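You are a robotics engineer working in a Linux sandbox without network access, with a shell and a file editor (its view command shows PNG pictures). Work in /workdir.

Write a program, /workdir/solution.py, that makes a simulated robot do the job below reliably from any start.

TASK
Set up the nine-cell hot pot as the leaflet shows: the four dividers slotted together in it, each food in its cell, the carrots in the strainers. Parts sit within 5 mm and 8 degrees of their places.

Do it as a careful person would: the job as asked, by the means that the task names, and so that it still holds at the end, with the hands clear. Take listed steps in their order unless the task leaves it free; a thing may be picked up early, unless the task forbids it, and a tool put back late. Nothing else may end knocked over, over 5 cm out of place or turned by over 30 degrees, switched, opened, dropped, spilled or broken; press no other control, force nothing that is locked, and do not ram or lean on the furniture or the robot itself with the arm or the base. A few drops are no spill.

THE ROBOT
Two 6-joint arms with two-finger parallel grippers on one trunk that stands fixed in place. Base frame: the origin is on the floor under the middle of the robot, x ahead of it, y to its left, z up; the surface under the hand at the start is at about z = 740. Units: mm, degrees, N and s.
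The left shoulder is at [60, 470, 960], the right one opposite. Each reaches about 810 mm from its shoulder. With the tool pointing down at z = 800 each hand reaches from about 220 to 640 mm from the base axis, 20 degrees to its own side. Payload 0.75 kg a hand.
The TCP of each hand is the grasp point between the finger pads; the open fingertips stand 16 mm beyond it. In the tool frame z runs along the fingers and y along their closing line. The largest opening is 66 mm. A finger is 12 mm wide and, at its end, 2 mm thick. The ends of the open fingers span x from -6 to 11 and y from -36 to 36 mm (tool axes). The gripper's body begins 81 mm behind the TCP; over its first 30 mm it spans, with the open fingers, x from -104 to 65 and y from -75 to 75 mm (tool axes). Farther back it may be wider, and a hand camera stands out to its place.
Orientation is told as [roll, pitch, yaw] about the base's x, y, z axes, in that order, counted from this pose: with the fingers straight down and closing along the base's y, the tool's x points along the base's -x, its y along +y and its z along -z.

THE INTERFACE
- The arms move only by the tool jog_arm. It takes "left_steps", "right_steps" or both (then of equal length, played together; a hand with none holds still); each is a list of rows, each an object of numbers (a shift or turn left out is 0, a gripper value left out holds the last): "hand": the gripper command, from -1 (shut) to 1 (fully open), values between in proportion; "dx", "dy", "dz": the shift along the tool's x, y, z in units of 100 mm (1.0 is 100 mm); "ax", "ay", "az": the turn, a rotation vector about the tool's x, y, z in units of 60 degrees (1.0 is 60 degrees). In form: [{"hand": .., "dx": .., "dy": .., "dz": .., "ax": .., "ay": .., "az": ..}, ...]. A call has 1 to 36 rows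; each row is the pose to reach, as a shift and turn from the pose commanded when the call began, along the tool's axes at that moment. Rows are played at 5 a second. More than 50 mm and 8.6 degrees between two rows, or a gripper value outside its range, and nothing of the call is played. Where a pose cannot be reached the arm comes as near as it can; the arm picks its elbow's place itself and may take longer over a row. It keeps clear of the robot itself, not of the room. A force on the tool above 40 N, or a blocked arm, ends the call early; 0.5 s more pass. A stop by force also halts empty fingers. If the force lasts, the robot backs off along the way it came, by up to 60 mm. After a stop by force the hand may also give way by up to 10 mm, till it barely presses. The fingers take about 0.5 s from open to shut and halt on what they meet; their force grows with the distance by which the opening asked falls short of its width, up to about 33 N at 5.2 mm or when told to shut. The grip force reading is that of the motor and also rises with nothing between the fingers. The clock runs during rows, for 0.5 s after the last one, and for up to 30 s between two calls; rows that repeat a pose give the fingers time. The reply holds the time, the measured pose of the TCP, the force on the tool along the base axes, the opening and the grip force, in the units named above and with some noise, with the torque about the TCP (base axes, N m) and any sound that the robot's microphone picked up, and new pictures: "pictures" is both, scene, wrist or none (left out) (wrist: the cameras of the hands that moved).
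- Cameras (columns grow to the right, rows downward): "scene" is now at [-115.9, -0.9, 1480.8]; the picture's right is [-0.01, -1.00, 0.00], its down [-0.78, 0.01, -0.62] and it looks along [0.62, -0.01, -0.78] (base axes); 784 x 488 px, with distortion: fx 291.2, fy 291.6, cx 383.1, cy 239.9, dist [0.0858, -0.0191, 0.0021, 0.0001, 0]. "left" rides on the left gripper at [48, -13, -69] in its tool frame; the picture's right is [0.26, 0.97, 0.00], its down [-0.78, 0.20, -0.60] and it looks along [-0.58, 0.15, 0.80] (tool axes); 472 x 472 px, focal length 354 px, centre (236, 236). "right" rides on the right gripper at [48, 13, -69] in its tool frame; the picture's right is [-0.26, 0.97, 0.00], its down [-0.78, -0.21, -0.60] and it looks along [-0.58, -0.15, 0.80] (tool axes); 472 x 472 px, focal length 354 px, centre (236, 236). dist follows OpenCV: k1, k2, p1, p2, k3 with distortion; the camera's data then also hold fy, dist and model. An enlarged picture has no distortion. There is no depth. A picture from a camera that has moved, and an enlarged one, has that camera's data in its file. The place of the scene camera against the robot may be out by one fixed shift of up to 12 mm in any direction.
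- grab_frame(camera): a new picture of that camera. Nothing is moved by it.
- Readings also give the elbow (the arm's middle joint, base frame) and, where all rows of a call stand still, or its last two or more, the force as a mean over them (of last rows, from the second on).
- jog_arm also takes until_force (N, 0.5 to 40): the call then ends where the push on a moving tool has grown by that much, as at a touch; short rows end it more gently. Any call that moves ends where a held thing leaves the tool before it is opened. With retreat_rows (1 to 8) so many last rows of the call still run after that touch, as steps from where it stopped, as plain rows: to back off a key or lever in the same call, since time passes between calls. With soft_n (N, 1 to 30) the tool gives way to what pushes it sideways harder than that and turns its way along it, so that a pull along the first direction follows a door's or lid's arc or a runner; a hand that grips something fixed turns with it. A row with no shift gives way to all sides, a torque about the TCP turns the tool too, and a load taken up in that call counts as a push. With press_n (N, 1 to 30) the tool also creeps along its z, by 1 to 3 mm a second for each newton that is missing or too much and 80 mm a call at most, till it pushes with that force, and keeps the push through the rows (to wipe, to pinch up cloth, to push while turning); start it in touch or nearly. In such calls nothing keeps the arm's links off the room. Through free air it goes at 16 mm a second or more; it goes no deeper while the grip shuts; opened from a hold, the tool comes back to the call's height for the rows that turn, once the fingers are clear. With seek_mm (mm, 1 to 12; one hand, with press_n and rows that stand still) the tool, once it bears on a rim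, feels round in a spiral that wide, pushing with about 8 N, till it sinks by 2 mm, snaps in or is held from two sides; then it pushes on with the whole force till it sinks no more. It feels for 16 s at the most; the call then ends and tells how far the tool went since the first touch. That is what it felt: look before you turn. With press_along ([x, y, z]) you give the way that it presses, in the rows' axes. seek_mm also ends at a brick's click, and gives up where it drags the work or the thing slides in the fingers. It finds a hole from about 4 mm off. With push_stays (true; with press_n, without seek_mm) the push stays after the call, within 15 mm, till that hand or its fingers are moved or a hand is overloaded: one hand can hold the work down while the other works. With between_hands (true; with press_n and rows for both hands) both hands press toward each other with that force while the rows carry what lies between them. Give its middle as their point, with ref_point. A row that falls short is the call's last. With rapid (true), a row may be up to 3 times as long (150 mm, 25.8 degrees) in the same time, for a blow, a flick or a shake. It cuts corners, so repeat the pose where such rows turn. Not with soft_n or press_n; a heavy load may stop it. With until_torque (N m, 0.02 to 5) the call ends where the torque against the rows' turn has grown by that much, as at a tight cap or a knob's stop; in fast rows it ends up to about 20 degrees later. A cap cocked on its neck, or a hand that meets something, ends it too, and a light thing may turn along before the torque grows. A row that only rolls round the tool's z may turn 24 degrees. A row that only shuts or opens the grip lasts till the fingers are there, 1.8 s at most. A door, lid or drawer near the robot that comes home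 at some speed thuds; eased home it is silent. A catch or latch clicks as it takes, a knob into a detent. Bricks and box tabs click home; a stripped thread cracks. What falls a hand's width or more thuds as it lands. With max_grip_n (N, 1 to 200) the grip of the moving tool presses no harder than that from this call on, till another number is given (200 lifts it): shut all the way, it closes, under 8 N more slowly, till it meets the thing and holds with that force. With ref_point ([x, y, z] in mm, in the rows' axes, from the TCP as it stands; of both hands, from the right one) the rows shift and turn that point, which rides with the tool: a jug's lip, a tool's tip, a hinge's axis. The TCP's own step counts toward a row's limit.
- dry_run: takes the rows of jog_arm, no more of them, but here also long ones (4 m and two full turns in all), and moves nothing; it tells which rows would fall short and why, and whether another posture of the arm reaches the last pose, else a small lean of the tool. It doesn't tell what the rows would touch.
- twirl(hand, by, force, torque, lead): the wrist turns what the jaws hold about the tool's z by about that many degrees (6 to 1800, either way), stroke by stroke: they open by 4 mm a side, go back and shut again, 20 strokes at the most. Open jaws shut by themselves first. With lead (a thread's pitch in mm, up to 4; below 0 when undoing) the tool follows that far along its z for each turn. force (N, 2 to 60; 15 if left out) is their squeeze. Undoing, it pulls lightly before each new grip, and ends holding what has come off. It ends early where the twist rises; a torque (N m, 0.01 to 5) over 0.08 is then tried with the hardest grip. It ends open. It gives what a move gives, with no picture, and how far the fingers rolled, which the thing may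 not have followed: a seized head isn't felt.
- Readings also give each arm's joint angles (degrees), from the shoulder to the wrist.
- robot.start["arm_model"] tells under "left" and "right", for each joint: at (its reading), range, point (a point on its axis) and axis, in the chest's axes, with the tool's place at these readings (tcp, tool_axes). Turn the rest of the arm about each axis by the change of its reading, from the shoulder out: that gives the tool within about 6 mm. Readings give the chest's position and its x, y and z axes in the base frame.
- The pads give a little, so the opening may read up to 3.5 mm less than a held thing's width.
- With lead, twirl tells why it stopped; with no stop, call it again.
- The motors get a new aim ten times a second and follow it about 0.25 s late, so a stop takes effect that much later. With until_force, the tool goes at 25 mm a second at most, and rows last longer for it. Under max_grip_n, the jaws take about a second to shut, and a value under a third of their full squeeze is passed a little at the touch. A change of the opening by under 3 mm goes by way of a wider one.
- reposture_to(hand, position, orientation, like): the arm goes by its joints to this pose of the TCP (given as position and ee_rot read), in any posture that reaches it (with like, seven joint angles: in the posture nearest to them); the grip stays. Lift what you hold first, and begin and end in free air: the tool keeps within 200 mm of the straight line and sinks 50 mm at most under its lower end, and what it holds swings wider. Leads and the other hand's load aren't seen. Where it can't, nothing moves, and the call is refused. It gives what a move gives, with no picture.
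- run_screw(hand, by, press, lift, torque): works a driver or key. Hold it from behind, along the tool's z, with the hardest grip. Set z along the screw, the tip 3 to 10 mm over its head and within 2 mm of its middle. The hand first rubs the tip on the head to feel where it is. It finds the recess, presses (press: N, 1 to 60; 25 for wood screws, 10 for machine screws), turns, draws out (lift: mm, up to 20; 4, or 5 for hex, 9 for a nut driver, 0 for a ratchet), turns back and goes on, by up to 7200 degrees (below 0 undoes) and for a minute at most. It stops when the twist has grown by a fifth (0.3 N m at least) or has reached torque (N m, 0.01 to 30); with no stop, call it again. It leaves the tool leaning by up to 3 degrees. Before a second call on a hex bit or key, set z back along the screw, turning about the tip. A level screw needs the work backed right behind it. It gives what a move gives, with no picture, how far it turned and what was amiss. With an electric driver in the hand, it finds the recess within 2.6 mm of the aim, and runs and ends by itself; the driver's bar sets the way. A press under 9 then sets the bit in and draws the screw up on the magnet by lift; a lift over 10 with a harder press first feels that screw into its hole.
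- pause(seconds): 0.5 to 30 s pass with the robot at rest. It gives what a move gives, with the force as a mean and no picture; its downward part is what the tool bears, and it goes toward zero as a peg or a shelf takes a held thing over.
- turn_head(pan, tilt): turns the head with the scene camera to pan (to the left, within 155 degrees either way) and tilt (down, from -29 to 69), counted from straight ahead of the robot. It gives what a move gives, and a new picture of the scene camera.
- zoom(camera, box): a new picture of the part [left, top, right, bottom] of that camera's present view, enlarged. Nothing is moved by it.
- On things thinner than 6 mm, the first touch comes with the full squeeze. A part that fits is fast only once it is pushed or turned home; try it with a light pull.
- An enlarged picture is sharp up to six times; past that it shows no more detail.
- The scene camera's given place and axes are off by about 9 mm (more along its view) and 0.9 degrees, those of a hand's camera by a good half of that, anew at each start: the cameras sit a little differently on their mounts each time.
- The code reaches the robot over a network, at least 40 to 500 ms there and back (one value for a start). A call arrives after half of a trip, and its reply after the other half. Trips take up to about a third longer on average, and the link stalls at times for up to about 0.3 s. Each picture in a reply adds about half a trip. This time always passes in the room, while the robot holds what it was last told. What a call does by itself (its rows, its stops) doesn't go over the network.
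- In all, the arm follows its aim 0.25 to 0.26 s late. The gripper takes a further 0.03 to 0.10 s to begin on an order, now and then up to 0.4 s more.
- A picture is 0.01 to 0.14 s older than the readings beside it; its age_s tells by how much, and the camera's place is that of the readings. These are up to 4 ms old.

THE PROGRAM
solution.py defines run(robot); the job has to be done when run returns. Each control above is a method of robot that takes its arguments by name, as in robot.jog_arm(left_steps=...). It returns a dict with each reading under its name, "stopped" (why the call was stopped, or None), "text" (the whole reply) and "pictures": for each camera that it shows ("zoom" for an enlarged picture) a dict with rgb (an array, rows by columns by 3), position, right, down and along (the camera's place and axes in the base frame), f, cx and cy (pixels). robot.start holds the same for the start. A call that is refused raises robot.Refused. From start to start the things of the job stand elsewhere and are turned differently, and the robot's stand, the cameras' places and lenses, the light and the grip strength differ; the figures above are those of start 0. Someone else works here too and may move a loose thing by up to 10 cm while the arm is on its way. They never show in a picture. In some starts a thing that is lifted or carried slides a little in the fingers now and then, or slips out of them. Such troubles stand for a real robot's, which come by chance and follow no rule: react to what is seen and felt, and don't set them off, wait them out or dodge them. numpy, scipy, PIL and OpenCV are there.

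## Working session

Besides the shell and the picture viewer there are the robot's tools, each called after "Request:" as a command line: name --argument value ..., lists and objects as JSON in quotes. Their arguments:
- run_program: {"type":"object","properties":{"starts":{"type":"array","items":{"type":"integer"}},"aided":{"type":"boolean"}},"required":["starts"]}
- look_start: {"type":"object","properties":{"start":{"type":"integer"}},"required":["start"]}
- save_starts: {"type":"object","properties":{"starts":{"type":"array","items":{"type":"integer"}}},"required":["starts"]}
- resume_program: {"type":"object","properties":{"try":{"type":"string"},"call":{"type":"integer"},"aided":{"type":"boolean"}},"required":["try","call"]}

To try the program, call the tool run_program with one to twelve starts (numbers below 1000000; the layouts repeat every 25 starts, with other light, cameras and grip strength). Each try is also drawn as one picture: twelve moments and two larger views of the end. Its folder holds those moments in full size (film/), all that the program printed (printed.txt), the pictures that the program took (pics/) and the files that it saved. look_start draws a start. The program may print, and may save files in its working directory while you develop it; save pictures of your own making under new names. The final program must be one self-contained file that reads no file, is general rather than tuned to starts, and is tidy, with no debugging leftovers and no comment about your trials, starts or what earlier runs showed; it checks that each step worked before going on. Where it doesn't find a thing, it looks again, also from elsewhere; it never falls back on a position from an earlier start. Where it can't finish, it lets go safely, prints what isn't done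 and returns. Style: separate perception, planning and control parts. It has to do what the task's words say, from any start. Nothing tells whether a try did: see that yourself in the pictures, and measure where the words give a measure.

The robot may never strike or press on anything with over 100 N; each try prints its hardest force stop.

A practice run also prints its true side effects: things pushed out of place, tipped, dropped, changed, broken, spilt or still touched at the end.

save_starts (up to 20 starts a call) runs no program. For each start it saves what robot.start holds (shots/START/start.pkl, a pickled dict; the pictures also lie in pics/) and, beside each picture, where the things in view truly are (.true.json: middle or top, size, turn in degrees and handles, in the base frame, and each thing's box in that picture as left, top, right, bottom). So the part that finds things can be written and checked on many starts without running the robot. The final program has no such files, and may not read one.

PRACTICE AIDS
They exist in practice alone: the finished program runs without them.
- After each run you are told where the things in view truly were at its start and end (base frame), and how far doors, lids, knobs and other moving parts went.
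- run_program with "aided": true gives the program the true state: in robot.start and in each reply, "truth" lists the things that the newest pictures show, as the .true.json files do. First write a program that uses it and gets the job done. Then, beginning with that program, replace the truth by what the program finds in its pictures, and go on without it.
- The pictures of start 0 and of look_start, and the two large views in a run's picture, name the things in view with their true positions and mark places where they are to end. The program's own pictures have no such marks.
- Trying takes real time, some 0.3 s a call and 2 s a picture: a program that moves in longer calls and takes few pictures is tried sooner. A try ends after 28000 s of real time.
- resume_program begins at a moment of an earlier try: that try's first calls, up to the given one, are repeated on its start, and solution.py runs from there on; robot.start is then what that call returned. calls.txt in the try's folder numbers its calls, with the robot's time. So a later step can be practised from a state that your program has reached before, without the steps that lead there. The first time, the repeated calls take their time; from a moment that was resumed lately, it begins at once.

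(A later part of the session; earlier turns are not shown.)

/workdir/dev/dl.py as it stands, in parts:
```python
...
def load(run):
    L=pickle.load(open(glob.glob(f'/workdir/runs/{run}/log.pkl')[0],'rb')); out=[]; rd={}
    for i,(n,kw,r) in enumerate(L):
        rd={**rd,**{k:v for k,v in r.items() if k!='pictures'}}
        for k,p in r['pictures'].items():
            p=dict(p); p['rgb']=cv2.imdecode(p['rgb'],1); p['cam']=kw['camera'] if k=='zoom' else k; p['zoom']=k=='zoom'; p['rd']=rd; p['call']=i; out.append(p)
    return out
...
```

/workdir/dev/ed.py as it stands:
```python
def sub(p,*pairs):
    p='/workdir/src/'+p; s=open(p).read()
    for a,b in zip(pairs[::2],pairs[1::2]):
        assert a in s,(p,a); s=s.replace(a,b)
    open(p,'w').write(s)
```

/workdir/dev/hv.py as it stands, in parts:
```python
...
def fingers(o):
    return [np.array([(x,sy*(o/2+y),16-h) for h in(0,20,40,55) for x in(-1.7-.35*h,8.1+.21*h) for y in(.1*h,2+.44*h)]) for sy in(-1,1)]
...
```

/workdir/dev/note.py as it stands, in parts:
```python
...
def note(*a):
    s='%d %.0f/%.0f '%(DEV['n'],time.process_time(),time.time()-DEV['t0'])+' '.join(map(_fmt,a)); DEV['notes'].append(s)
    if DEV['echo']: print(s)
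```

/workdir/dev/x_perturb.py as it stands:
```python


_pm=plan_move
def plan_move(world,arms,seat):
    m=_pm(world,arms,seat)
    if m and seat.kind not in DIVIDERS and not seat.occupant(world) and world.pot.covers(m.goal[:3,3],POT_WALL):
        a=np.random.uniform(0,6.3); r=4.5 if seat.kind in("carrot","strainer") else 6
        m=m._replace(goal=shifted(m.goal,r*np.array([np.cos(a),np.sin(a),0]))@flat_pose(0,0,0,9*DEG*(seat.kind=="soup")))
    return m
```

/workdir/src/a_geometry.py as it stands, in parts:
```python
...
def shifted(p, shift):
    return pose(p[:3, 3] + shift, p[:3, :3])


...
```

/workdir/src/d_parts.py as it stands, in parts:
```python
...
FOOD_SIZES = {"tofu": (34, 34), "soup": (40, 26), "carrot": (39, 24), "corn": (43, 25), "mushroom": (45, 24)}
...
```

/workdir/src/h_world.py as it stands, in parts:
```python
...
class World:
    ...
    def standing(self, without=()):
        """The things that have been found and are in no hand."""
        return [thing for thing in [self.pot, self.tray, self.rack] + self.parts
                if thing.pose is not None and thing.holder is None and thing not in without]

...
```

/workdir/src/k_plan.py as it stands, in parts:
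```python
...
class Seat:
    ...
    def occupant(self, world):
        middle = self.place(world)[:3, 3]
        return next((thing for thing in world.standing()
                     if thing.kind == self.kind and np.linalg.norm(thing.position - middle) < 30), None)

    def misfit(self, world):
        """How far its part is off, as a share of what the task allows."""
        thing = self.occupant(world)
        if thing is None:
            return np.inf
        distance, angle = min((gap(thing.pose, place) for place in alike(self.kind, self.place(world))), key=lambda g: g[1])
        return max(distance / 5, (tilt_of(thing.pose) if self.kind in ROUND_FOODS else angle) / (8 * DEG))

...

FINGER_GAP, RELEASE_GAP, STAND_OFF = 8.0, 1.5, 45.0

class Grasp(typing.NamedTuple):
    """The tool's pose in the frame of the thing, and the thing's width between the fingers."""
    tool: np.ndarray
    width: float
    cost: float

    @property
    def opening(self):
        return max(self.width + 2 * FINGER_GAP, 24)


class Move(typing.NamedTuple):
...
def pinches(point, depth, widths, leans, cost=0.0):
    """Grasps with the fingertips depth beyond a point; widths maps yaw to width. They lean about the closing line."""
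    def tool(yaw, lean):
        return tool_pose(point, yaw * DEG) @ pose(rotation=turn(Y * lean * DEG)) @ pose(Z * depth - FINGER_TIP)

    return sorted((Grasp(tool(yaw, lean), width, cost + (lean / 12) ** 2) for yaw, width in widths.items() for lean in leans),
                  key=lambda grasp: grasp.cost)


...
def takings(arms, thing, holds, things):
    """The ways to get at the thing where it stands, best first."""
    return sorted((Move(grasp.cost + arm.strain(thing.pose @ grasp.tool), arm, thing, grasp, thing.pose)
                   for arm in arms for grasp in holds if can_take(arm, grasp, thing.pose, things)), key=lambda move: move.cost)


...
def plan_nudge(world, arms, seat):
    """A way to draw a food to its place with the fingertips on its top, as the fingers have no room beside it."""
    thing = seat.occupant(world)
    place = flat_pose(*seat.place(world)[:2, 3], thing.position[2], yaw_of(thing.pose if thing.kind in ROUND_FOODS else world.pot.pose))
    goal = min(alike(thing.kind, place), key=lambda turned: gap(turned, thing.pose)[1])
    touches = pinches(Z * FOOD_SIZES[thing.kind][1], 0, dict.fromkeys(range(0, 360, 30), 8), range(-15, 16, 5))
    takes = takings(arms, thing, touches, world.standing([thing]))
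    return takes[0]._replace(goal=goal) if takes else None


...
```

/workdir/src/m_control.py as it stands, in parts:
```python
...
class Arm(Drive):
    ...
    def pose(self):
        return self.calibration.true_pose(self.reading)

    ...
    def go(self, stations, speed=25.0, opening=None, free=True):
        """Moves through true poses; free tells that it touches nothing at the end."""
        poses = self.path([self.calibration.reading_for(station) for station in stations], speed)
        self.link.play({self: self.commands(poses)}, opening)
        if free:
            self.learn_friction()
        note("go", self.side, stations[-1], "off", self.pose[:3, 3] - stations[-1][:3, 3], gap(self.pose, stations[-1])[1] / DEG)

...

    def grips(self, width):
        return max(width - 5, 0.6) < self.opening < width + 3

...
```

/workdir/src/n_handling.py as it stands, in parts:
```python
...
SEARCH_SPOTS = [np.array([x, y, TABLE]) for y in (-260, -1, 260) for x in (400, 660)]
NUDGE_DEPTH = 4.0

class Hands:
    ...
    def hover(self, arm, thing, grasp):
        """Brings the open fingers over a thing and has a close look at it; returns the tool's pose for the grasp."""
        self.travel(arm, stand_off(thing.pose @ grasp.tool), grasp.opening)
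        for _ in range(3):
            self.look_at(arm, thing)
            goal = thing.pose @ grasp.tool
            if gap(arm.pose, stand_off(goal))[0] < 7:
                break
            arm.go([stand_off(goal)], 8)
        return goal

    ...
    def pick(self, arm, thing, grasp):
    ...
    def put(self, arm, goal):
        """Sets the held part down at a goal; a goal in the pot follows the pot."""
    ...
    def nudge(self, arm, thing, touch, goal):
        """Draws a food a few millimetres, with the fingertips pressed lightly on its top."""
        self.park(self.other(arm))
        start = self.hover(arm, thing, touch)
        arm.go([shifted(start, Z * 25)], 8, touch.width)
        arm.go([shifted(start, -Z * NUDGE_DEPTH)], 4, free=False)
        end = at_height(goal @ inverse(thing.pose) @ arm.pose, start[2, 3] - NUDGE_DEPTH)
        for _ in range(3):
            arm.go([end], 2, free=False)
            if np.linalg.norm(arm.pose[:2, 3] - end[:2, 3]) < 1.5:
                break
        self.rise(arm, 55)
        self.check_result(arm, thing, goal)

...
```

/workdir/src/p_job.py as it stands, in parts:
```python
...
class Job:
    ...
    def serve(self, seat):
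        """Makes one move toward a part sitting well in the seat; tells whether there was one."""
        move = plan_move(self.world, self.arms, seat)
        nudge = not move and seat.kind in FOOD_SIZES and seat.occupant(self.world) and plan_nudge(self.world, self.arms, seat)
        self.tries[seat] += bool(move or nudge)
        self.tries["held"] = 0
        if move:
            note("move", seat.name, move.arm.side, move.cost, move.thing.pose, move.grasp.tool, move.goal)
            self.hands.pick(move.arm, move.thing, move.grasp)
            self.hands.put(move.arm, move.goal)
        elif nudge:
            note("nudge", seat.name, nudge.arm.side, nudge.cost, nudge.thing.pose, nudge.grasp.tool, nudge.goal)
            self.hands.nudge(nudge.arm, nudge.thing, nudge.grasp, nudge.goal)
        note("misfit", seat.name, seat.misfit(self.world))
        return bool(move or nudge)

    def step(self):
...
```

Request:
run_program --starts '[6,9,13,17]' --aided true

```text
start 6: the program ran to its end; ended at 1318 s after 512 calls; force stops 0; side effects: none; picture: runs/023_start6/film.png
truly, at the start (base frame, mm): square pot middle [540.0, 21.0, 772.0], turned -89.0 degrees; slotted divider middle [409.0, 335.0, 777.0], turned 25.0 degrees; slotted divider middle [439.0, 271.0, 777.0], turned 25.0 degrees; slotted divider middle [424.0, 303.0, 777.0], turned 25.0 degrees; slotted divider middle [454.0, 240.0, 777.0], turned 25.0 degrees; strainer middle [712.0, -203.0, 790.0], turned -64.0 degrees; strainer middle [734.0, -302.0, 790.0], turned -89.0 degrees; corn round middle [452.0, -202.0, 756.0], turned -99.0 degrees; corn round middle [520.0, -345.0, 756.0], turned -89.0 degrees; tofu cube middle [523.0, -203.0, 761.0], turned -93.0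 degrees; tofu cube middle [593.0, -276.0, 761.0], turned -85.0 degrees; shiitake mushroom middle [451.0, -273.0, 756.0], turned -97.0 degrees; shiitake mushroom middle [591.0, -347.0, 756.0], turned -83.0 degrees; carrot round middle [449.0, -344.0, 756.0], turned -95.0 degrees; carrot round middle [594.0, -205.0, 756.0], turned -87.0 degrees; soup base block middle [522.0, -274.0, 757.0], turned -91.0 degrees
truly, at the end (base frame, mm): square pot middle [536.0, 21.0, 772.0], turned -89.0 degrees; slotted divider middle [573.0, 22.0, 771.0], turned -89.0 degrees; slotted divider middle [498.0, 21.0, 771.0], turned -89.0 degrees; slotted divider middle [536.0, -15.0, 771.0], turned 1.0 degrees; slotted divider middle [535.0, 60.0, 771.0], turned 1.0 degrees; strainer middle [538.0, -57.0, 794.0], turned -89.0 degrees; strainer middle [535.0, 100.0, 794.0], turned 91.0 degrees; corn round middle [611.0, 97.0, 756.0], turned -83.0 degrees; corn round middle [461.0, -54.0, 756.0], turned -100.0 degrees; tofu cube middle [615.0, 23.0, 761.0], turned -89.0 degrees; tofu cube middle [458.0, 22.0, 761.0], turned -89.0 degrees; shiitake mushroom middle [461.0, 93.0, 756.0], turned -104.0 degrees; shiitake mushroom middle [612.0, -52.0, 756.0], turned -89.0 degrees; carrot round middle [534.0, -54.0, 760.0], turned -95.0 degrees; carrot round middle [530.0, 97.0, 760.0], turned -85.0 degrees; soup base block middle [537.0, 20.0, 757.0], turned -83.0 degrees
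The hot pot is set up.

start 9: the program ran to its end; ended at 1514 s after 573 calls; force stops 0; side effects: none; picture: runs/023_start9/film.png
truly, at the start (base frame, mm): square pot middle [542.0, 32.0, 772.0], turned -92.0 degrees; slotted divider middle [567.0, 352.0, 777.0], turned -19.0 degrees; slotted divider middle [545.0, 286.0, 777.0], turned -19.0 degrees; slotted divider middle [556.0, 319.0, 777.0], turned -19.0 degrees; slotted divider middle [533.0, 253.0, 777.0], turned -19.0 degrees; strainer middle [700.0, -202.0, 790.0], turned -80.0 degrees; strainer middle [720.0, -289.0, 790.0], turned -92.0 degrees; corn round middle [460.0, -168.0, 756.0], turned -99.0 degrees; corn round middle [529.0, -310.0, 756.0], turned -89.0 degrees; tofu cube middle [531.0, -168.0, 761.0], turned -93.0 degrees; tofu cube middle [601.0, -240.0, 761.0], turned -85.0 degrees; shiitake mushroom middle [459.0, -239.0, 756.0], turned -97.0 degrees; shiitake mushroom middle [600.0, -311.0, 756.0], turned -83.0 degrees; carrot round middle [458.0, -310.0, 756.0], turned -95.0 degrees; carrot round middle [602.0, -169.0, 756.0], turned -87.0 degrees; soup base block middle [530.0, -239.0, 757.0], turned -91.0 degrees
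truly, at the end (base frame, mm): square pot middle [536.0, 30.0, 772.0], turned -92.0 degrees; slotted divider middle [498.0, 33.0, 771.0], turned -92.0 degrees; slotted divider middle [574.0, 29.0, 771.0], turned -92.0 degrees; slotted divider middle [535.0, -8.0, 771.0], turned -3.0 degrees; slotted divider middle [537.0, 69.0, 771.0], turned -2.0 degrees; strainer middle [534.0, -47.0, 794.0], turned -92.0 degrees; strainer middle [539.0, 109.0, 794.0], turned 88.0 degrees; corn round middle [617.0, 102.0, 756.0], turned -70.0 degrees; corn round middle [459.0, -42.0, 756.0], turned -106.0 degrees; tofu cube middle [613.0, 25.0, 761.0], turned -93.0 degrees; tofu cube middle [459.0, 31.0, 761.0], turned -92.0 degrees; shiitake mushroom middle [462.0, 106.0, 756.0], turned -93.0 degrees; shiitake mushroom middle [608.0, -45.0, 756.0], turned -92.0 degrees; carrot round middle [538.0, 102.0, 760.0], turned -96.0 degrees; carrot round middle [535.0, -43.0, 760.0], turned -178.0 degrees; soup base block middle [537.0, 30.0, 757.0], turned -89.0 degrees
The hot pot is set up.

start 13: the program ran to its end; ended at 1589 s after 625 calls; force stops 0; side effects: none; picture: runs/023_start13/film.png
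truly, at the start (base frame, mm): square pot middle [542.0, 22.0, 772.0], turned -89.0 degrees; slotted divider middle [493.0, 347.0, 777.0], turned 20.0 degrees; slotted divider middle [517.0, 281.0, 777.0], turned 20.0 degrees; slotted divider middle [505.0, 314.0, 777.0], turned 20.0 degrees; slotted divider middle [529.0, 248.0, 777.0], turned 20.0 degrees; strainer middle [729.0, -175.0, 790.0], turned -87.0 degrees; strainer middle [687.0, -320.0, 790.0], turned -73.0 degrees; corn round middle [416.0, -191.0, 756.0], turned -96.0 degrees; corn round middle [492.0, -331.0, 756.0], turned -86.0 degrees; tofu cube middle [487.0, -189.0, 761.0], turned -90.0 degrees; tofu cube middle [560.0, -257.0, 761.0], turned -82.0 degrees; shiitake mushroom middle [418.0, -262.0, 756.0], turned -94.0 degrees; shiitake mushroom middle [563.0, -328.0, 756.0], turned -80.0 degrees; carrot round middle [421.0, -333.0, 756.0], turned -92.0 degrees; carrot round middle [558.0, -186.0, 756.0], turned -84.0 degrees; soup base block middle [489.0, -260.0, 757.0], turned -88.0 degrees
truly, at the end (base frame, mm): square pot middle [537.0, 20.0, 772.0], turned -89.0 degrees; slotted divider middle [574.0, 22.0, 771.0], turned -89.0 degrees; slotted divider middle [498.0, 19.0, 771.0], turned -89.0 degrees; slotted divider middle [536.0, -17.0, 771.0], turned 2.0 degrees; slotted divider middle [535.0, 59.0, 771.0], turned 1.0 degrees; strainer middle [538.0, -59.0, 794.0], turned -83.0 degrees; strainer middle [537.0, 100.0, 794.0], turned 92.0 degrees; corn round middle [613.0, 97.0, 756.0], turned -98.0 degrees; corn round middle [465.0, -55.0, 756.0], turned -88.0 degrees; tofu cube middle [616.0, 20.0, 761.0], turned -89.0 degrees; tofu cube middle [463.0, 20.0, 761.0], turned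 -89.0 degrees; shiitake mushroom middle [461.0, 92.0, 756.0], turned -89.0 degrees; shiitake mushroom middle [617.0, -53.0, 756.0], turned -74.0 degrees; carrot round middle [535.0, -60.0, 760.0], turned -93.0 degrees; carrot round middle [538.0, 104.0, 760.0], turned -69.0 degrees; soup base block middle [539.0, 18.0, 757.0], turned -83.0 degrees
Looking again, as the upper divider is not in the fingers.
Not done: the carrot at cell (+0, +1); the carrot at cell (+0, -1).

start 17: the program ran to its end; ended at 1274 s after 452 calls; force stops 0; side effects: none; picture: runs/023_start17/film.png
truly, at the start (base frame, mm): square pot middle [564.0, 22.0, 772.0], turned -89.0 degrees; slotted divider middle [548.0, 319.0, 777.0], turned -8.0 degrees; slotted divider middle [538.0, 250.0, 777.0], turned -8.0 degrees; slotted divider middle [543.0, 284.0, 777.0], turned -8.0 degrees; slotted divider middle [533.0, 215.0, 777.0], turned -8.0 degrees; strainer middle [699.0, -207.0, 790.0], turned -89.0 degrees; strainer middle [711.0, -339.0, 790.0], turned -105.0 degrees; corn round middle [455.0, -187.0, 756.0], turned -104.0 degrees; corn round middle [510.0, -335.0, 756.0], turned -94.0 degrees; tofu cube middle [525.0, -194.0, 761.0], turned -98.0 degrees; tofu cube middle [588.0, -273.0, 761.0], turned -90.0 degrees; shiitake mushroom middle [447.0, -257.0, 756.0], turned -102.0 degrees; shiitake mushroom middle [580.0, -343.0, 756.0], turned -88.0 degrees; carrot round middle [439.0, -328.0, 756.0], turned -100.0 degrees; carrot round middle [596.0, -202.0, 756.0], turned -92.0 degrees; soup base block middle [517.0, -265.0, 757.0], turned -96.0 degrees
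truly, at the end (base frame, mm): square pot middle [560.0, 20.0, 772.0], turned -89.0 degrees; slotted divider middle [597.0, 21.0, 771.0], turned -89.0 degrees; slotted divider middle [521.0, 21.0, 771.0], turned -89.0 degrees; slotted divider middle [559.0, -18.0, 771.0], turned 0.0 degrees; slotted divider middle [559.0, 58.0, 771.0], turned 1.0 degrees; strainer middle [563.0, -58.0, 794.0], turned -89.0 degrees; strainer middle [559.0, 97.0, 794.0], turned 91.0 degrees; corn round middle [638.0, 95.0, 756.0], turned -82.0 degrees; corn round middle [486.0, -54.0, 756.0], turned -87.0 degrees; tofu cube middle [484.0, 22.0, 761.0], turned -89.0 degrees; tofu cube middle [636.0, 19.0, 761.0], turned -179.0 degrees; shiitake mushroom middle [483.0, 93.0, 756.0], turned -89.0 degrees; shiitake mushroom middle [639.0, -56.0, 756.0], turned -105.0 degrees; carrot round middle [564.0, -62.0, 760.0], turned -94.0 degrees; carrot round middle [561.0, 100.0, 760.0], turned -70.0 degrees; soup base block middle [561.0, 18.0, 757.0], turned -84.0 degrees
Not done: the carrot at cell (+0, -1).
```

```bash
cd /workdir/dev; cat > nud.py <<'E'
import pickle,sys,glob,re,numpy as np
np.set_printoptions(precision=1,suppress=True)
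NAME={'tofu':'tofu cube','soup':'soup base block','corn':'corn round','carrot':'carrot round','mushroom':'shiitake mushroom','strainer':'strainer'}
for d in sorted(glob.glob('../runs/'+sys.argv[1])):
    L=pickle.load(open(d+'/log.pkl','rb')); notes=[l.split() for l in open(d+'/notes.txt') if l[0]!=' ']
    for a,n in enumerate(notes):
        if n[2]=='nudge':
            kind=n[4]; cell=np.array([int(n[7][1:-1]),int(n[8][:-1])]); side=n[9]
            b=next(k for k in range(a,len(notes)) if notes[k][2] in('misfit','TROUBLE')); i,j=int(n[0]),int(notes[b][0])
            def get(k,kind=kind):
                T=L[k][2].get('truth') or []
                pot=[t for t in T if t['name']=='square pot']
                if not pot: return None
                pot=pot[0]
                for t in T:
                    z=(complex(*t['centre'][:2])-complex(*pot['centre'][:2])-2.5*(kind=='strainer')*np.exp(1j*np.radians(t['yaw'])))*np.exp(-1j*np.radians(pot['yaw']+90))-76*complex(*cell)
                    if t['name']==NAME[kind] and abs(z)<25: return '%.0f,%.0f'%(z.real,z.imag)
            gos={int(m[0]):','.join(m[m.index('off')+1:-1]) for m in notes[a:b] if m[2]=='go'}
            ks=[k for k in sorted(gos)][2:]
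            print(d[12:],i,kind,cell,side[0],get(i+1),' '.join('| %s f%.0f %s'%(gos[k],L[k][2][side+'_wrist_force'][2],get(k)) for k in ks),'S',get(j,'strainer') if kind=='carrot' else '',notes[b][-1])
E
python nud.py '023*'
```

```text
start13 241 tofu [1 0] r -6,1 | [1.4,1.6,4.5] f7 -5,2 | [-2.8,2.9,4.7] f5 -3,3 | [-0.4,3.5,4.5] f4 -0,4 | [-0.0,3.6,4.3] f10 -0,4 | [0.1,-0.0,1.1] f-2 -0,4 S  0.71
start13 266 tofu [-1  0] r 5,-3 | [0.3,0.1,3.6] f6 5,-3 | [4.9,-0.2,3.6] f5 5,1 | [4.6,0.2,3.5] f9 5,1 | [4.5,0.1,3.6] f7 5,1 | [0.2,0.8,0.6] f-4 5,2 S  0.93
start13 276 tofu [-1  0] l 5,2 | [0.5,0.2,-0.4] f-1 5,2 | [0.5,-0.3,-0.1] f1 5,2 | [0.9,-0.5,3.9] f9 5,2 | [4.6,0.6,4.0] f8 5,1 | [4.7,-0.2,4.0] f10 5,-0 | [4.5,-0.4,3.9] f11 4,-0 | [-0.3,-0.5,-1.0] f-3 4,-0 S  0.89
start13 289 tofu [-1  0] r 4,-0 | [-0.3,0.8,1.0] f1 4,-0 | [-0.0,1.4,3.4] f6 4,-0 | [4.3,-0.3,3.4] f8 4,-0 | [4.3,0.1,3.5] f10 4,1 | [4.2,0.3,3.6] f10 4,2 | [-0.0,0.1,-0.2] f-2 4,1 S  0.85
start13 300 tofu [-1  0] r 4,1 | [0.1,1.1,3.4] f8 4,2 | [4.1,1.0,3.5] f5 4,2 | [3.8,0.9,3.4] f10 4,2 | [3.7,1.1,3.4] f9 4,2 | [0.1,-0.5,-0.0] f-2 4,2 S  0.80
start13 310 tofu [-1  0] r 4,2 | [0.4,1.3,3.5] f8 4,2 | [1.7,2.0,3.7] f0 4,3 | [1.7,2.1,3.6] f10 4,3 | [1.6,2.1,3.6] f8 4,3 | [0.2,0.2,-0.4] f-2 4,3 S  0.90
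start13 320 tofu [-1  0] r 4,3 | [0.1,-0.1,2.6] f9 4,3 | [2.5,1.5,2.7] f-0 3,2 | [2.0,1.9,2.6] f7 3,3 | [1.7,1.1,2.4] f6 2,2 | [0.0,-0.0,-0.6] f-3 2,2 S  0.52
start13 345 corn [1 1] l -2,5 | [-0.2,0.4,0.4] f2 -2,5 | [0.8,-1.0,4.2] f8 -2,5 | [2.4,-0.7,4.1] f5 2,-1 | [2.8,-1.5,4.3] f8 3,-2 | [2.7,-1.6,4.3] f8 3,-2 | [0.6,-0.8,-1.4] f-2 3,-1 S  0.59
start13 371 corn [-1 -1] r 6,-1 | [1.1,1.2,3.6] f11 6,-1 | [5.6,-1.4,3.6] f12 6,-1 | [5.6,-1.1,3.9] f12 6,-0 | [5.5,-0.7,3.9] f12 5,-0 | [-0.0,-0.1,0.0] f-3 5,-0 S  1.12
start13 381 corn [-1 -1] r 5,-0 | [1.3,0.4,3.7] f11 5,-0 | [5.3,0.1,3.7] f12 5,1 | [5.3,0.2,3.8] f11 5,1 | [5.1,0.4,3.8] f10 5,1 | [0.6,0.9,-0.7] f-2 5,1 S  1.06
start13 391 corn [-1 -1] r 5,1 | [0.5,1.4,4.1] f9 5,1 | [5.1,1.0,4.0] f12 5,2 | [4.9,1.5,3.8] f11 5,2 | [4.6,1.7,3.8] f12 5,2 | [0.4,0.4,-0.0] f-2 5,2 S  1.05
start13 401 corn [-1 -1] r 5,2 | [1.6,1.4,3.7] f7 5,3 | [4.4,1.9,3.9] f4 4,3 | [4.3,2.0,3.8] f11 4,3 | [3.4,1.1,3.7] f7 3,2 | [0.6,1.1,1.2] f-2 3,2 S  0.73
start13 426 soup [0 0] l 1,-5 | [-1.7,1.7,-4.1] f1 1,-5 | [0.7,0.0,4.0] f7 1,-5 | [-0.1,-2.4,4.2] f-1 0,-3 | [-0.2,-1.5,4.0] f5 0,-3 | [1.0,-2.5,3.9] f3 1,-4 | [-0.0,0.3,-0.1] f-3 1,-4 S  0.96
start13 437 soup [0 0] l 1,-4 | [0.8,-1.1,4.2] f5 2,-5 | [1.7,-2.6,4.3] f-0 2,-4 | [1.5,-2.4,4.2] f8 2,-4 | [1.4,-2.1,4.2] f6 1,-3 | [0.2,-0.4,-1.5] f-3 1,-4 S  0.89
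start13 447 soup [0 0] l 1,-4 | [0.5,0.1,4.0] f8 2,-4 | [1.7,-2.3,4.0] f1 1,-2 | [1.6,-2.2,4.0] f8 1,-2 | [1.5,-2.1,3.9] f8 1,-2 | [0.2,-0.1,-0.6] f-3 1,-3 S  0.72
start13 505 mushroom [-1  1] l 7,3 | [0.6,-0.2,-0.8] f1 7,3 | [1.2,-0.8,2.3] f9 7,2 | [6.0,0.2,2.1] f4 5,1 | [5.4,-0.3,2.2] f4 4,-0 | [5.1,-0.4,2.2] f6 4,-0 | [-0.2,-0.5,0.0] f-2 4,-0 S  0.88
start13 516 mushroom [-1  1] l 4,-0 | [1.6,-1.3,3.3] f7 4,-1 | [4.3,-0.4,3.3] f8 4,-1 | [4.5,-0.8,3.5] f10 4,-0 | [4.2,-1.3,3.5] f12 4,-1 | [0.0,0.0,1.1] f-4 4,-2 S  0.96
start13 526 mushroom [-1  1] l 4,-2 | [-0.1,-1.7,3.3] f6 4,-2 | [2.8,-2.8,3.6] f-0 2,-2 | [2.3,-2.5,3.5] f8 2,-2 | [2.2,-2.5,3.5] f8 2,-2 | [0.7,-0.8,-0.2] f-3 2,-2 S  0.70
start13 555 mushroom [ 1 -1] r 7,0 | [0.4,-0.2,3.1] f5 7,1 | [2.9,-0.1,3.2] f-1 4,0 | [2.6,0.1,2.9] f7 3,0 | [2.6,0.2,2.8] f8 3,1 | [-0.1,-0.7,-1.0] f-2 3,0 S  0.71
start13 569 tofu [1 0] l -1,4 | [1.4,-0.1,4.5] f8 -0,3 | [1.8,0.0,4.8] f6 2,-1 | [2.4,-1.3,4.7] f6 3,-2 | [2.5,-1.4,4.7] f6 3,-2 | [-0.6,0.3,-1.3] f-2 2,-2 S  0.73
start13 579 mushroom [ 1 -1] r 3,0 | [0.8,-0.9,0.9] f1 3,0 | [1.0,-0.4,2.9] f6 4,1 | [2.9,-0.3,2.9] f0 3,1 | [2.8,-0.0,2.6] f7 3,1 | [2.6,-0.2,2.7] f7 3,1 | [0.4,-0.1,-0.1] f-1 3,1 S  0.69
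start13 594 mushroom [ 1 -1] r 3,1 | [-0.1,-0.3,2.7] f5 3,1 | [2.5,0.5,2.9] f-1 3,1 | [2.2,0.3,2.6] f6 2,1 | [2.0,0.5,2.8] f4 2,1 | [-0.9,-1.4,-0.3] f-2 2,1 S  0.54
start17 221 tofu [1 0] r -1,-6 | [1.0,1.0,4.7] f10 -1,-5 | [1.6,0.5,5.1] f2 1,-2 | [1.6,0.9,5.0] f5 1,-2 | [1.6,1.6,4.9] f2 1,-2 | [-0.1,-0.5,-0.7] f-2 1,-2 S  0.04
start17 247 tofu [-1  0] r 2,5 | [0.7,0.2,4.1] f7 2,5 | [1.3,2.7,4.2] f-0 1,3 | [0.7,1.8,4.2] f11 1,2 | [0.5,1.7,4.3] f4 1,2 | [0.3,0.1,-0.1] f-2 1,2 S  0.51
start17 275 corn [1 1] l 5,-2 | [1.1,-0.7,0.1] f1 5,-2 | [1.0,-0.4,4.1] f8 5,-3 | [2.6,-1.6,4.2] f-0 4,-2 | [2.1,-1.4,4.0] f9 3,-1 | [2.1,-1.4,4.1] f8 3,-1 | [-0.2,-0.4,0.0] f-2 3,-1 S  0.70
start17 302 corn [-1 -1] r 2,5 | [-0.5,-0.7,3.8] f10 2,6 | [1.4,2.8,3.9] f2 2,4 | [1.4,2.3,3.9] f8 2,3 | [1.1,2.0,4.0] f7 2,3 | [0.7,-0.1,1.1] f-3 2,3 S  0.62
start17 326 soup [0 0] r -3,-6 | [0.7,0.6,3.4] f6 -2,-6 | [1.0,0.6,3.4] f2 -1,-3 | [0.6,0.4,1.1] f-3 None S  0.93
start17 334 soup [0 0] l None | [0.2,-0.6,0.2] f1 None | [0.6,-0.7,3.1] f6 -1,-3 | [-0.1,-2.5,3.3] f4 1,-3 | [-0.1,-2.1,3.3] f5 1,-3 | [0.1,-2.1,3.3] f8 1,-3 | [0.3,-0.9,0.8] f-2 1,-3 S  0.67
start17 391 mushroom [-1  1] l -4,4 | [0.9,-1.4,0.2] f2 -4,4 | [1.2,-2.2,2.8] f9 -4,3 | [-0.3,-1.9,2.9] f4 -1,-3 | [0.1,-2.7,2.8] f7 0,-3 | [0.5,-2.8,2.8] f9 0,-3 | [-0.3,-0.4,0.8] f-1 0,-4 S  0.51
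start17 421 mushroom [ 1 -1] r 2,-6 | [0.7,1.4,3.1] f5 2,-6 | [2.4,-2.4,3.0] f3 3,-3 | [4.6,1.2,3.4] f3 4,-1 | [4.3,1.1,3.2] f7 3,-1 | [0.1,-0.1,1.1] f-2 3,-1 S  0.60
start6 224 tofu [1 0] r 3,-5 | [0.9,-0.8,3.5] f7 3,-5 | [4.3,-1.3,3.8] f2 4,-2 | [3.9,-0.8,3.8] f4 4,-1 | [3.9,-0.6,3.6] f4 3,-1 | [-0.1,-0.1,0.1] f-2 3,-1 S  0.77
start6 234 tofu [1 0] r 3,-1 | [0.8,-0.5,3.8] f6 3,-1 | [3.8,-1.0,3.7] f8 3,-0 | [2.7,-1.5,3.8] f2 3,-1 | [2.9,0.6,3.8] f5 3,1 | [-0.3,-0.1,0.4] f-3 3,1 S  0.68
start6 259 tofu [-1  0] r -7,-1 | [0.3,0.6,3.1] f9 -7,0 | [-2.1,2.0,3.4] f4 -3,3 | [-1.7,1.8,3.4] f5 -3,3 | [-1.4,2.0,3.5] f5 -2,3 | [-0.1,0.7,0.4] f-2 -2,3 S  0.54
start6 286 corn [1 1] l 3,-5 | [1.6,-0.2,1.7] f0 3,-5 | [1.9,-0.9,3.9] f5 4,-6 | [1.8,-2.9,4.1] f-0 2,-4 | [1.8,-2.8,3.9] f7 2,-4 | [1.7,-2.7,3.9] f6 2,-4 | [0.5,0.1,-0.6] f-3 2,-4 S  0.91
start6 297 corn [1 1] l 2,-4 | [1.2,-1.0,3.3] f6 2,-4 | [1.5,-2.7,3.6] f-1 2,-3 | [0.2,-1.5,3.5] f4 0,-2 | [0.4,-1.5,3.4] f6 0,-2 | [0.5,0.3,-1.0] f-3 1,-2 S  0.38
start6 329 corn [-1 -1] r -7,-1 | [1.2,-0.5,2.5] f10 -7,-1 | [-0.9,2.5,2.8] f4 -1,2 | [-0.5,2.9,2.7] f10 -1,3 | [-0.2,2.7,2.9] f9 -1,3 | [-0.4,0.8,0.7] f-3 -1,3 S  0.49
start6 354 soup [0 0] r -1,-6 | [1.3,0.2,2.8] f8 -1,-6 | [2.3,0.4,3.1] f4 1,-1 | [2.7,1.2,3.1] f8 1,-0 | [2.4,1.0,3.0] f9 0,0 | [0.9,2.2,2.7] f-2 0,0 S  0.70
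start6 413 mushroom [-1  1] l 2,7 | [1.1,1.1,-0.2] f1 2,7 | [1.3,-0.2,0.5] f1 2,7 | [1.7,-1.1,3.6] f7 2,7 | [3.3,0.7,3.5] f7 3,1 | [3.5,0.1,3.3] f7 3,0 | [3.4,-0.3,3.4] f9 3,0 | [-0.4,0.1,-0.3] f-2 3,0 S  0.78
start6 426 mushroom [-1  1] l 3,0 | [1.6,-1.0,3.0] f6 3,0 | [3.6,-0.6,2.9] f7 3,-1 | [3.5,-0.9,2.9] f10 3,-1 | [3.4,-1.4,3.1] f10 3,-1 | [-0.5,0.8,-0.3] f-3 3,-1 S  0.85
start6 436 mushroom [-1  1] l 3,-1 | [1.6,-0.8,2.8] f6 3,-1 | [3.6,-1.5,2.7] f5 3,-2 | [3.8,-2.3,3.1] f5 3,-2 | [3.7,-2.6,3.0] f8 3,-3 | [-0.1,0.0,-0.7] f-2 3,-3 S  0.94
start6 446 mushroom [-1  1] l 3,-3 | [1.5,-1.0,2.9] f7 3,-3 | [3.4,-2.9,3.2] f0 3,-3 | [3.0,-2.6,2.9] f8 3,-3 | [2.7,-2.6,3.0] f7 3,-3 | [0.2,-0.3,-0.1] f-2 2,-3 S  0.89
start6 456 mushroom [-1  1] l 2,-3 | [1.5,-0.8,2.9] f5 2,-3 | [2.6,-2.3,3.2] f-0 2,-3 | [2.5,-2.3,3.0] f5 2,-3 | [2.3,-2.4,2.9] f8 2,-3 | [0.1,-0.1,-0.8] f-2 2,-3 S  0.72
start6 482 mushroom [ 1 -1] r -1,5 | [0.5,0.2,1.8] f3 -1,5 | [0.2,2.0,2.3] f-2 -0,4 | [-0.6,-0.1,1.7] f5 -1,2 | [1.3,1.6,1.7] f-2 -1,2 S  0.36
start9 220 tofu [1 0] l -5,2 | [-0.9,1.2,-2.3] f2 -5,2 | [-0.9,1.1,3.8] f6 -5,1 | [-1.1,-1.7,4.1] f4 0,-3 | [-0.2,-3.1,3.8] f5 1,-4 | [-0.0,-3.0,3.7] f7 1,-4 | [0.1,0.1,-2.8] f-3 1,-4 S  0.80
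start9 231 tofu [1 0] l 1,-4 | [0.8,-0.0,4.4] f8 1,-4 | [0.9,-1.9,4.8] f0 1,-4 | [1.4,-2.3,4.5] f10 2,-4 | [1.3,-2.2,4.6] f5 1,-4 | [-0.1,-0.2,-0.0] f-3 1,-4 S  0.82
start9 241 tofu [1 0] l 1,-4 | [1.8,-0.6,4.6] f9 2,-5 | [2.1,-2.1,5.0] f-0 2,-4 | [2.0,-1.8,4.7] f5 1,-4 | [1.5,-1.4,4.7] f6 1,-3 | [-0.0,0.2,-0.3] f-2 1,-3 S  0.68
start9 268 tofu [-1  0] l -5,5 | [0.3,-1.0,1.3] f2 -5,5 | [0.0,-0.9,3.9] f8 -5,4 | [-1.1,-1.5,4.1] f3 -1,-2 | [-0.8,-1.9,4.0] f8 -1,-2 | [-0.5,-1.9,4.1] f8 -1,-2 | [0.2,-0.6,0.5] f-2 -1,-2 S  0.43
start9 297 corn [1 1] l 3,-4 | [0.7,0.6,-1.1] f1 3,-4 | [1.5,-0.1,4.0] f8 3,-4 | [1.5,-2.4,4.1] f-0 2,-3 | [1.4,-2.0,4.0] f6 2,-3 | [0.8,-1.4,4.1] f5 1,-2 | [0.3,0.0,-0.4] f-2 1,-2 S  0.43
start9 328 corn [-1 -1] r 6,-1 | [0.6,1.1,2.6] f7 6,-1 | [5.6,-0.3,2.8] f4 5,-0 | [5.5,0.1,2.7] f10 5,1 | [5.4,0.4,2.6] f11 5,1 | [-0.5,0.7,0.2] f-3 5,1 S  1.14
start9 338 corn [-1 -1] r 5,1 | [1.2,0.5,3.0] f6 5,1 | [3.6,1.7,2.9] f-1 3,1 | [2.4,0.5,2.8] f6 2,-0 | [2.4,1.4,2.9] f4 2,1 | [0.1,0.3,0.2] f-3 2,1 S  0.51
start9 365 soup [0 0] r 4,3 | [-0.1,0.7,3.9] f7 6,5 | [1.2,1.6,4.4] f-1 3,3 | [1.8,2.8,3.8] f9 3,3 | [1.8,2.5,3.8] f6 3,3 | [-0.2,0.9,0.2] f-3 3,3 S  0.88
start9 375 soup [0 0] l 3,3 | [0.1,-1.2,0.7] f1 3,3 | [0.8,-1.5,3.0] f11 3,3 | [3.7,0.8,3.3] f6 3,2 | [3.6,0.6,3.3] f6 3,1 | [3.5,0.5,3.3] f6 3,1 | [0.4,-0.9,-0.9] f-3 3,1 S  0.76
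start9 386 soup [0 0] l 3,1 | [-0.5,-1.0,2.5] f5 3,1 | [1.8,0.4,2.4] f1 1,1 | [1.6,0.1,2.4] f4 1,1 | [1.1,0.2,2.5] f4 0,0 | [0.3,-0.4,-1.0] f-2 1,0 S  0.43
start9 445 mushroom [-1  1] l -5,3 | [0.1,-0.2,1.0] f2 -5,3 | [1.0,-0.8,3.2] f11 -5,2 | [-1.5,-2.4,3.3] f6 -1,-2 | [-1.2,-2.6,3.3] f8 0,-2 | [-0.9,-2.7,3.3] f8 0,-2 | [0.5,-0.3,-1.1] f-3 0,-2 S  0.61
start9 473 mushroom [ 1 -1] r -5,3 | [0.7,1.3,2.9] f4 -5,3 | [-1.1,4.1,3.1] f2 -2,4 | [0.1,3.7,2.8] f6 -1,4 | [-0.7,2.8,2.8] f4 -2,2 | [0.3,0.5,-0.1] f-2 -2,2 S  0.52
```

```bash
cd /workdir/dev; grep -h "misfit the \(str\|car\)\|TROUBLE\|move the str" ../runs/023_start{6,13}/notes.txt | cut -c1-200; python carrots.py '023*' | cut -d' ' -f1,2,5,8,12-;  grep -B12 TROUBLE ../runs/023_start13/notes.txt | cut -c1-170
```

```text
128 41/300 move the strainer at cell (+0, +1) right 16.04 [731.9 -315.6 740.0 0.0 0.0 -89.7] [28.5 -0.6 93.6 0.0 -30.0 90.0] [515.0 -120.0 740.0 0.0 0.0 -29.7]
142 42/326 misfit the strainer at cell (+0, +1) inf
142 43/327 move the strainer at cell (+0, +1) right 3.57 [515.0 -120.4 740.0 0.0 0.0 -29.8] [29.1 -0.0 93.6 -0.0 -20.0 0.0] [332.0 70.6 744.0 0.0 -0.0 90.0]
157 44/358 misfit the strainer at cell (+0, +1) 0.94
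157 44/358 move the strainer at cell (+0, +1) left 0.25 [332.2 70.8 744.0 -0.0 0.0 90.5] [25.7 0.0 93.0 0.0 0.0 180.0] [328.4 68.0 744.0 0.0 -0.0 90.0]
173 46/392 misfit the strainer at cell (+0, +1) 0.11
173 47/392 move the strainer at cell (+0, -1) right 11.62 [710.4 -216.7 740.0 0.0 0.0 -64.9] [28.5 -1.1 93.5 0.0 -35.0 90.0] [328.5 -88.5 744.0 0.0 0.0 -90.0]
190 48/428 misfit the strainer at cell (+0, -1) 1.12
190 49/428 move the strainer at cell (+0, -1) right 0.27 [329.8 -89.3 744.0 0.0 -0.0 -89.9] [25.7 -0.0 93.0 0.0 0.0 180.0] [328.2 -84.0 744.0 -0.0 0.0 -90.0]
208 51/456 misfit the strainer at cell (+0, -1) 0.31
378 102/764 misfit the carrot at cell (+0, +1) 0.79
378 107/770 misfit the carrot at cell (+0, +1) 0.79
396 112/803 misfit the carrot at cell (+0, -1) 0.52
396 118/808 misfit the carrot at cell (+0, +1) 0.79
413 128/844 misfit the carrot at cell (+0, +1) 0.79
426 141/881 misfit the carrot at cell (+0, +1) 0.79
436 153/912 misfit the carrot at cell (+0, +1) 0.79
446 165/944 misfit the carrot at cell (+0, +1) 0.79
456 175/970 misfit the carrot at cell (+0, +1) 0.79
466 184/997 misfit the carrot at cell (+0, +1) 0.79
482 190/1027 misfit the carrot at cell (+0, +1) 0.79
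491 197/1047 misfit the carrot at cell (+0, +1) 0.79
495 202/1057 misfit the carrot at cell (+0, +1) 0.88
495 205/1060 misfit the carrot at cell (+0, -1) 0.85
103 30/238 TROUBLE the upper divider is not in the fingers
145 43/325 move the strainer at cell (+0, +1) right 13.74 [693.8 -299.0 740.0 0.0 0.0 -72.2] [28.5 0.0 93.6 0.0 -25.0 90.0] [315.0 -240.0 740.0 0.0 0.0 -42.2]
162 45/361 misfit the strainer at cell (+0, +1) inf
162 45/361 move the strainer at cell (+0, +1) right 4.69 [315.0 -239.1 740.0 0.0 0.0 -42.2] [29.1 -0.0 93.6 -0.0 -20.0 0.0] [328.9 77.9 744.0 -0.0 -0.0 90.2]
178 46/396 misfit the strainer at cell (+0, +1) 0.97
178 47/396 move the strainer at cell (+0, +1) left 0.26 [328.9 78.3 744.0 -0.0 -0.0 90.5] [25.7 -0.0 93.0 0.0 0.0 180.0] [331.7 74.4 744.0 -0.0 -0.0 90.2]
194 49/425 misfit the strainer at cell (+0, +1) 0.43
194 49/426 move the strainer at cell (+0, -1) right 23.66 [733.7 -152.3 740.0 0.0 0.0 -85.7] [28.5 -2.8 93.0 0.0 -50.0 90.0] [332.1 -73.1 744.0 0.0 0.0 -89.8]
210 50/453 misfit the strainer at cell (+0, -1) 0.79
210 51/453 move the strainer at cell (+0, -1) right 0.28 [333.5 -73.8 744.0 0.0 0.0 -89.1] [25.7 0.0 93.0 0.0 0.0 180.0] [332.3 -77.6 744.0 0.0 0.0 -89.8]
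226 53/479 misfit the strainer at cell (+0, -1) 0.46
477 162/972 misfit the carrot at cell (+0, +1) 1.56
477 166/979 misfit the carrot at cell (+0, +1) 1.56
491 169/1001 misfit the carrot at cell (+0, -1) 1.18
491 172/1005 misfit the carrot at cell (+0, +1) 1.56
491 174/1008 misfit the carrot at cell (+0, -1) 1.18
505 180/1035 misfit the carrot at cell (+0, +1) 1.56
505 184/1039 misfit the carrot at cell (+0, -1) 1.18
516 192/1067 misfit the carrot at cell (+0, +1) 1.56
516 194/1070 misfit the carrot at cell (+0, -1) 1.18
526 203/1096 misfit the carrot at cell (+0, +1) 1.56
526 206/1100 misfit the carrot at cell (+0, -1) 1.18
536 215/1123 misfit the carrot at cell (+0, +1) 1.56
536 218/1127 misfit the carrot at cell (+0, -1) 1.18
555 225/1158 misfit the carrot at cell (+0, +1) 1.56
555 228/1161 misfit the carrot at cell (+0, -1) 1.18
565 235/1182 misfit the carrot at cell (+0, +1) 1.56
565 238/1185 misfit the carrot at cell (+0, -1) 1.18
579 244/1211 misfit the carrot at cell (+0, +1) 1.54
579 247/1214 misfit the carrot at cell (+0, -1) 1.20
590 254/1240 misfit the carrot at cell (+0, +1) 1.54
590 257/1243 misfit the carrot at cell (+0, -1) 1.20
594 262/1254 misfit the carrot at cell (+0, +1) 1.54
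594 266/1258 misfit the carrot at cell (+0, -1) 1.19
604 273/1283 misfit the carrot at cell (+0, +1) 1.54
604 276/1286 misfit the carrot at cell (+0, -1) 1.19
608 281/1298 misfit the carrot at cell (+0, +1) 1.55
608 284/1301 misfit the carrot at cell (+0, -1) 1.19
023_start13 474 804.2 60.3] -0.9] w 37.6 42.5 42.5 dt 1.5 1.1 0.2 z 791.0 rel [0.  3.5] cmove [1. 3.] smove [0. 0. 0.]
023_start13 488 802.0 90.2] 0.4] w 37.9 42.0 42.0 dt 1.5 1.0 0.1 z 792.0 rel [-1.8 -1.5] cmove [-1. -1.] smove [0. 0. 0.]
023_start17 360 803.6 60.2] -0.6] w 37.7 41.8 41.8 dt 1.7 1.4 0.0 z 791.0 rel [1.  5.5] cmove [1. 0.] smove [0. 0. 0.]
min() iterable empty
023_start6 375 803.7 45.0] 0.1] w 38.1 41.6 41.6 dt 1.6 1.2 0.0 z 793.0 rel [-5.  -0.5] cmove [0. 0.] smove [0. 0. 0.]
023_start6 393 802.3 90.0] 0.4] w 37.8 41.5 41.5 dt 1.6 1.2 0.1 z 784.0 rel [-4.   4.5] cmove [-1. -4.] smove [0. 0. 0.]
023_start9 410 802.4 45.3] -0.1] w 37.8 42.4 42.4 dt 2.1 1.2 0.1 z 790.0 rel [ 0.  -4.5] cmove [0. 0.] smove [0. 0. 0.]
023_start9 428 804.0 -44.6] -0.8] w 37.5 41.8 41.8 dt 1.7 1.2 0.0 z 791.0 rel [-2.   4.5] cmove [ 3. -3.] smove [0. 0. 0.]
96 29/225 go left [293.8 -4.7 844.7 0.2 -0.0 -89.6] off [0.3 -0.5 -1.5] 0.08
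98 29/227 bearings left Fit(q0.63 s82 n0.4) [-0.1 -0.0 -0.1 0.1 0.1 -0.0]
98 29/227 standing lower divider Fit(q0.77 s36 n0.4) 1 [-0.5 -0.1 -0.3 -0.0 0.1 0.3]
98 29/227 misfit the lower divider at cell (-0.5, +0) 0.12
98 30/228 move the upper divider at cell (+0, -0.5) left 0.94 [500.6 329.3 776.9 -0.0 0.0 20.9] [2.2 -0.0 25.2 -0.0 -5.0 0.0] [332.2 -39.7 771.0 -0.0 0.0 0.2]
99 30/231 go left [499.0 328.7 847.0 -0.0 -5.0 20.9] off [0.2 0.8 -1.0] 0.14
100 30/232 bearings left Fit(q0.72 s16 n1.3) [0.3 0.5 -0.2 -0.4 0.1 -0.1]
100 30/232 standing upper divider Fit(q0.75 s32 n1.0) 1 [-0.2 0.9 -0.2 0.3 0.0 -0.0]
101 30/234 go left [502.1 330.7 802.0 0.3 -5.0 20.8] off [0.6 0.7 0.5] 0.30
102 30/236 grip upper divider 1.40 30.00
103 30/238 go left [502.5 331.4 842.1 0.3 -4.8 21.0] off [1.5 -1.5 2.4] 0.50
103 30/238 grip upper divider 0.00 21.40
103 30/238 TROUBLE the upper divider is not in the fingers
```

```bash
cd /workdir/dev; PYTHONPATH=. python - <<'E'
from ed import sub
sub('k_plan.py',
'''    """The tool's pose in the frame of the thing, and the thing's width between the fingers."""
    tool: np.ndarray
    width: float
    cost: float

    @property
    def opening(self):
        return max(self.width + 2 * FINGER_GAP, 24)
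''','''    """The tool's pose in the frame of the thing, the thing's width there, and the fingers' opening as they come."""
    tool: np.ndarray
    width: float
    opening: float
    cost: float
''',
'''    return sorted((Grasp(tool(yaw, lean), width, cost + (lean / 12) ** 2) for yaw, width in widths.items() for lean in leans),
                  key=lambda grasp: grasp.cost)
''','''    return sorted((Grasp(tool(yaw, lean), width, max(width + 2 * FINGER_GAP, 24), cost + (lean / 12) ** 2)
                   for yaw, width in widths.items() for lean in leans), key=lambda grasp: grasp.cost)
''',
'''dict.fromkeys(range(0, 360, 30), 8), range(-15, 16, 5))
    takes = takings(arms, thing, touches, world.standing([thing]))
''','''dict.fromkeys(range(0, 360, 15), 0), range(-20, 21, 5))
    takes = takings(arms, thing, [touch._replace(opening=NUDGE_OPENING) for touch in touches], world.standing([thing]))
''',
'FINGER_GAP, RELEASE_GAP, STAND_OFF = 8.0, 1.5, 45.0','FINGER_GAP, RELEASE_GAP, NUDGE_OPENING, STAND_OFF = 8.0, 1.5, 8.0, 45.0')
sub('n_handling.py','NUDGE_DEPTH = 4.0','NUDGE_DEPTH = 3.0',
'''        start = self.hover(arm, thing, touch)
        arm.go([shifted(start, Z * 25)], 8, touch.width)
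''','''        start = self.hover(arm, thing, touch._replace(opening=24))
        arm.go([shifted(start, Z * 30)], 8, touch.opening)
''',
'''        for _ in range(3):
            arm.go([end], 2, free=False)
            if np.linalg.norm(arm.pose[:2, 3] - end[:2, 3]) < 1.5:
                break
''','''        arm.drag(end)
''')
sub('m_control.py','''    def grips(self''','''    def drag(self, goal):
        """Moves sideways against friction, aiming farther and farther beyond the goal until the hand is there."""
        aim = goal
        for _ in range(6):
            self.go([aim], 3.0, free=False)
            miss = (self.pose[:3, 3] - goal[:3, 3]) * (1, 1, 0)
            if np.linalg.norm(miss) < 1.3:
                return
            aim = shifted(aim, -np.clip(0.8 * miss, -2.5, 2.5))

    def grips(self''')
sub('p_job.py','''        move = plan_move(self.world, self.arms, seat)
        nudge = not move and seat.kind in FOOD_SIZES and seat.occupant(self.world) and plan_nudge(self.world, self.arms, seat)
        self.tries[seat] += bool(move or nudge)
        self.tries["held"] = 0
        if move:
            note("move", seat.name, move.arm.side, move.cost, move.thing.pose, move.grasp.tool, move.goal)
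            self.hands.pick(move.arm, move.thing, move.grasp)
            self.hands.put(move.arm, move.goal)
        elif nudge:
            note("nudge", seat.name, nudge.arm.side, nudge.cost, nudge.thing.pose, nudge.grasp.tool, nudge.goal)
            self.hands.nudge(nudge.arm, nudge.thing, nudge.grasp, nudge.goal)
        note("misfit", seat.name, seat.misfit(self.world))
        return bool(move or nudge)
''','''        nudging = seat.kind in FOOD_SIZES and seat.occupant(self.world)
        move = (plan_nudge if nudging else plan_move)(self.world, self.arms, seat)
        if move is None:
            note("no move", seat.name)
            return False
        self.tries[seat] += 1
        self.tries["held"] = 0
        note("nudge" if nudging else "move", seat.name, move.arm.side, move.cost, move.thing.pose, move.grasp.tool, move.goal)
        if nudging:
            self.hands.nudge(move.arm, move.thing, move.grasp, move.goal)
        else:
            self.hands.pick(move.arm, move.thing, move.grasp)
            self.hands.put(move.arm, move.goal)
        note("misfit", seat.name, seat.misfit(self.world))
        return True
''')
E
cd ..; sed -i 's/seat.kind not in DIVIDERS and/seat.kind in ("carrot","corn") and/' dev/x_perturb.py; python build.py dev/x_perturb.py
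```

```text
2238 lines
```

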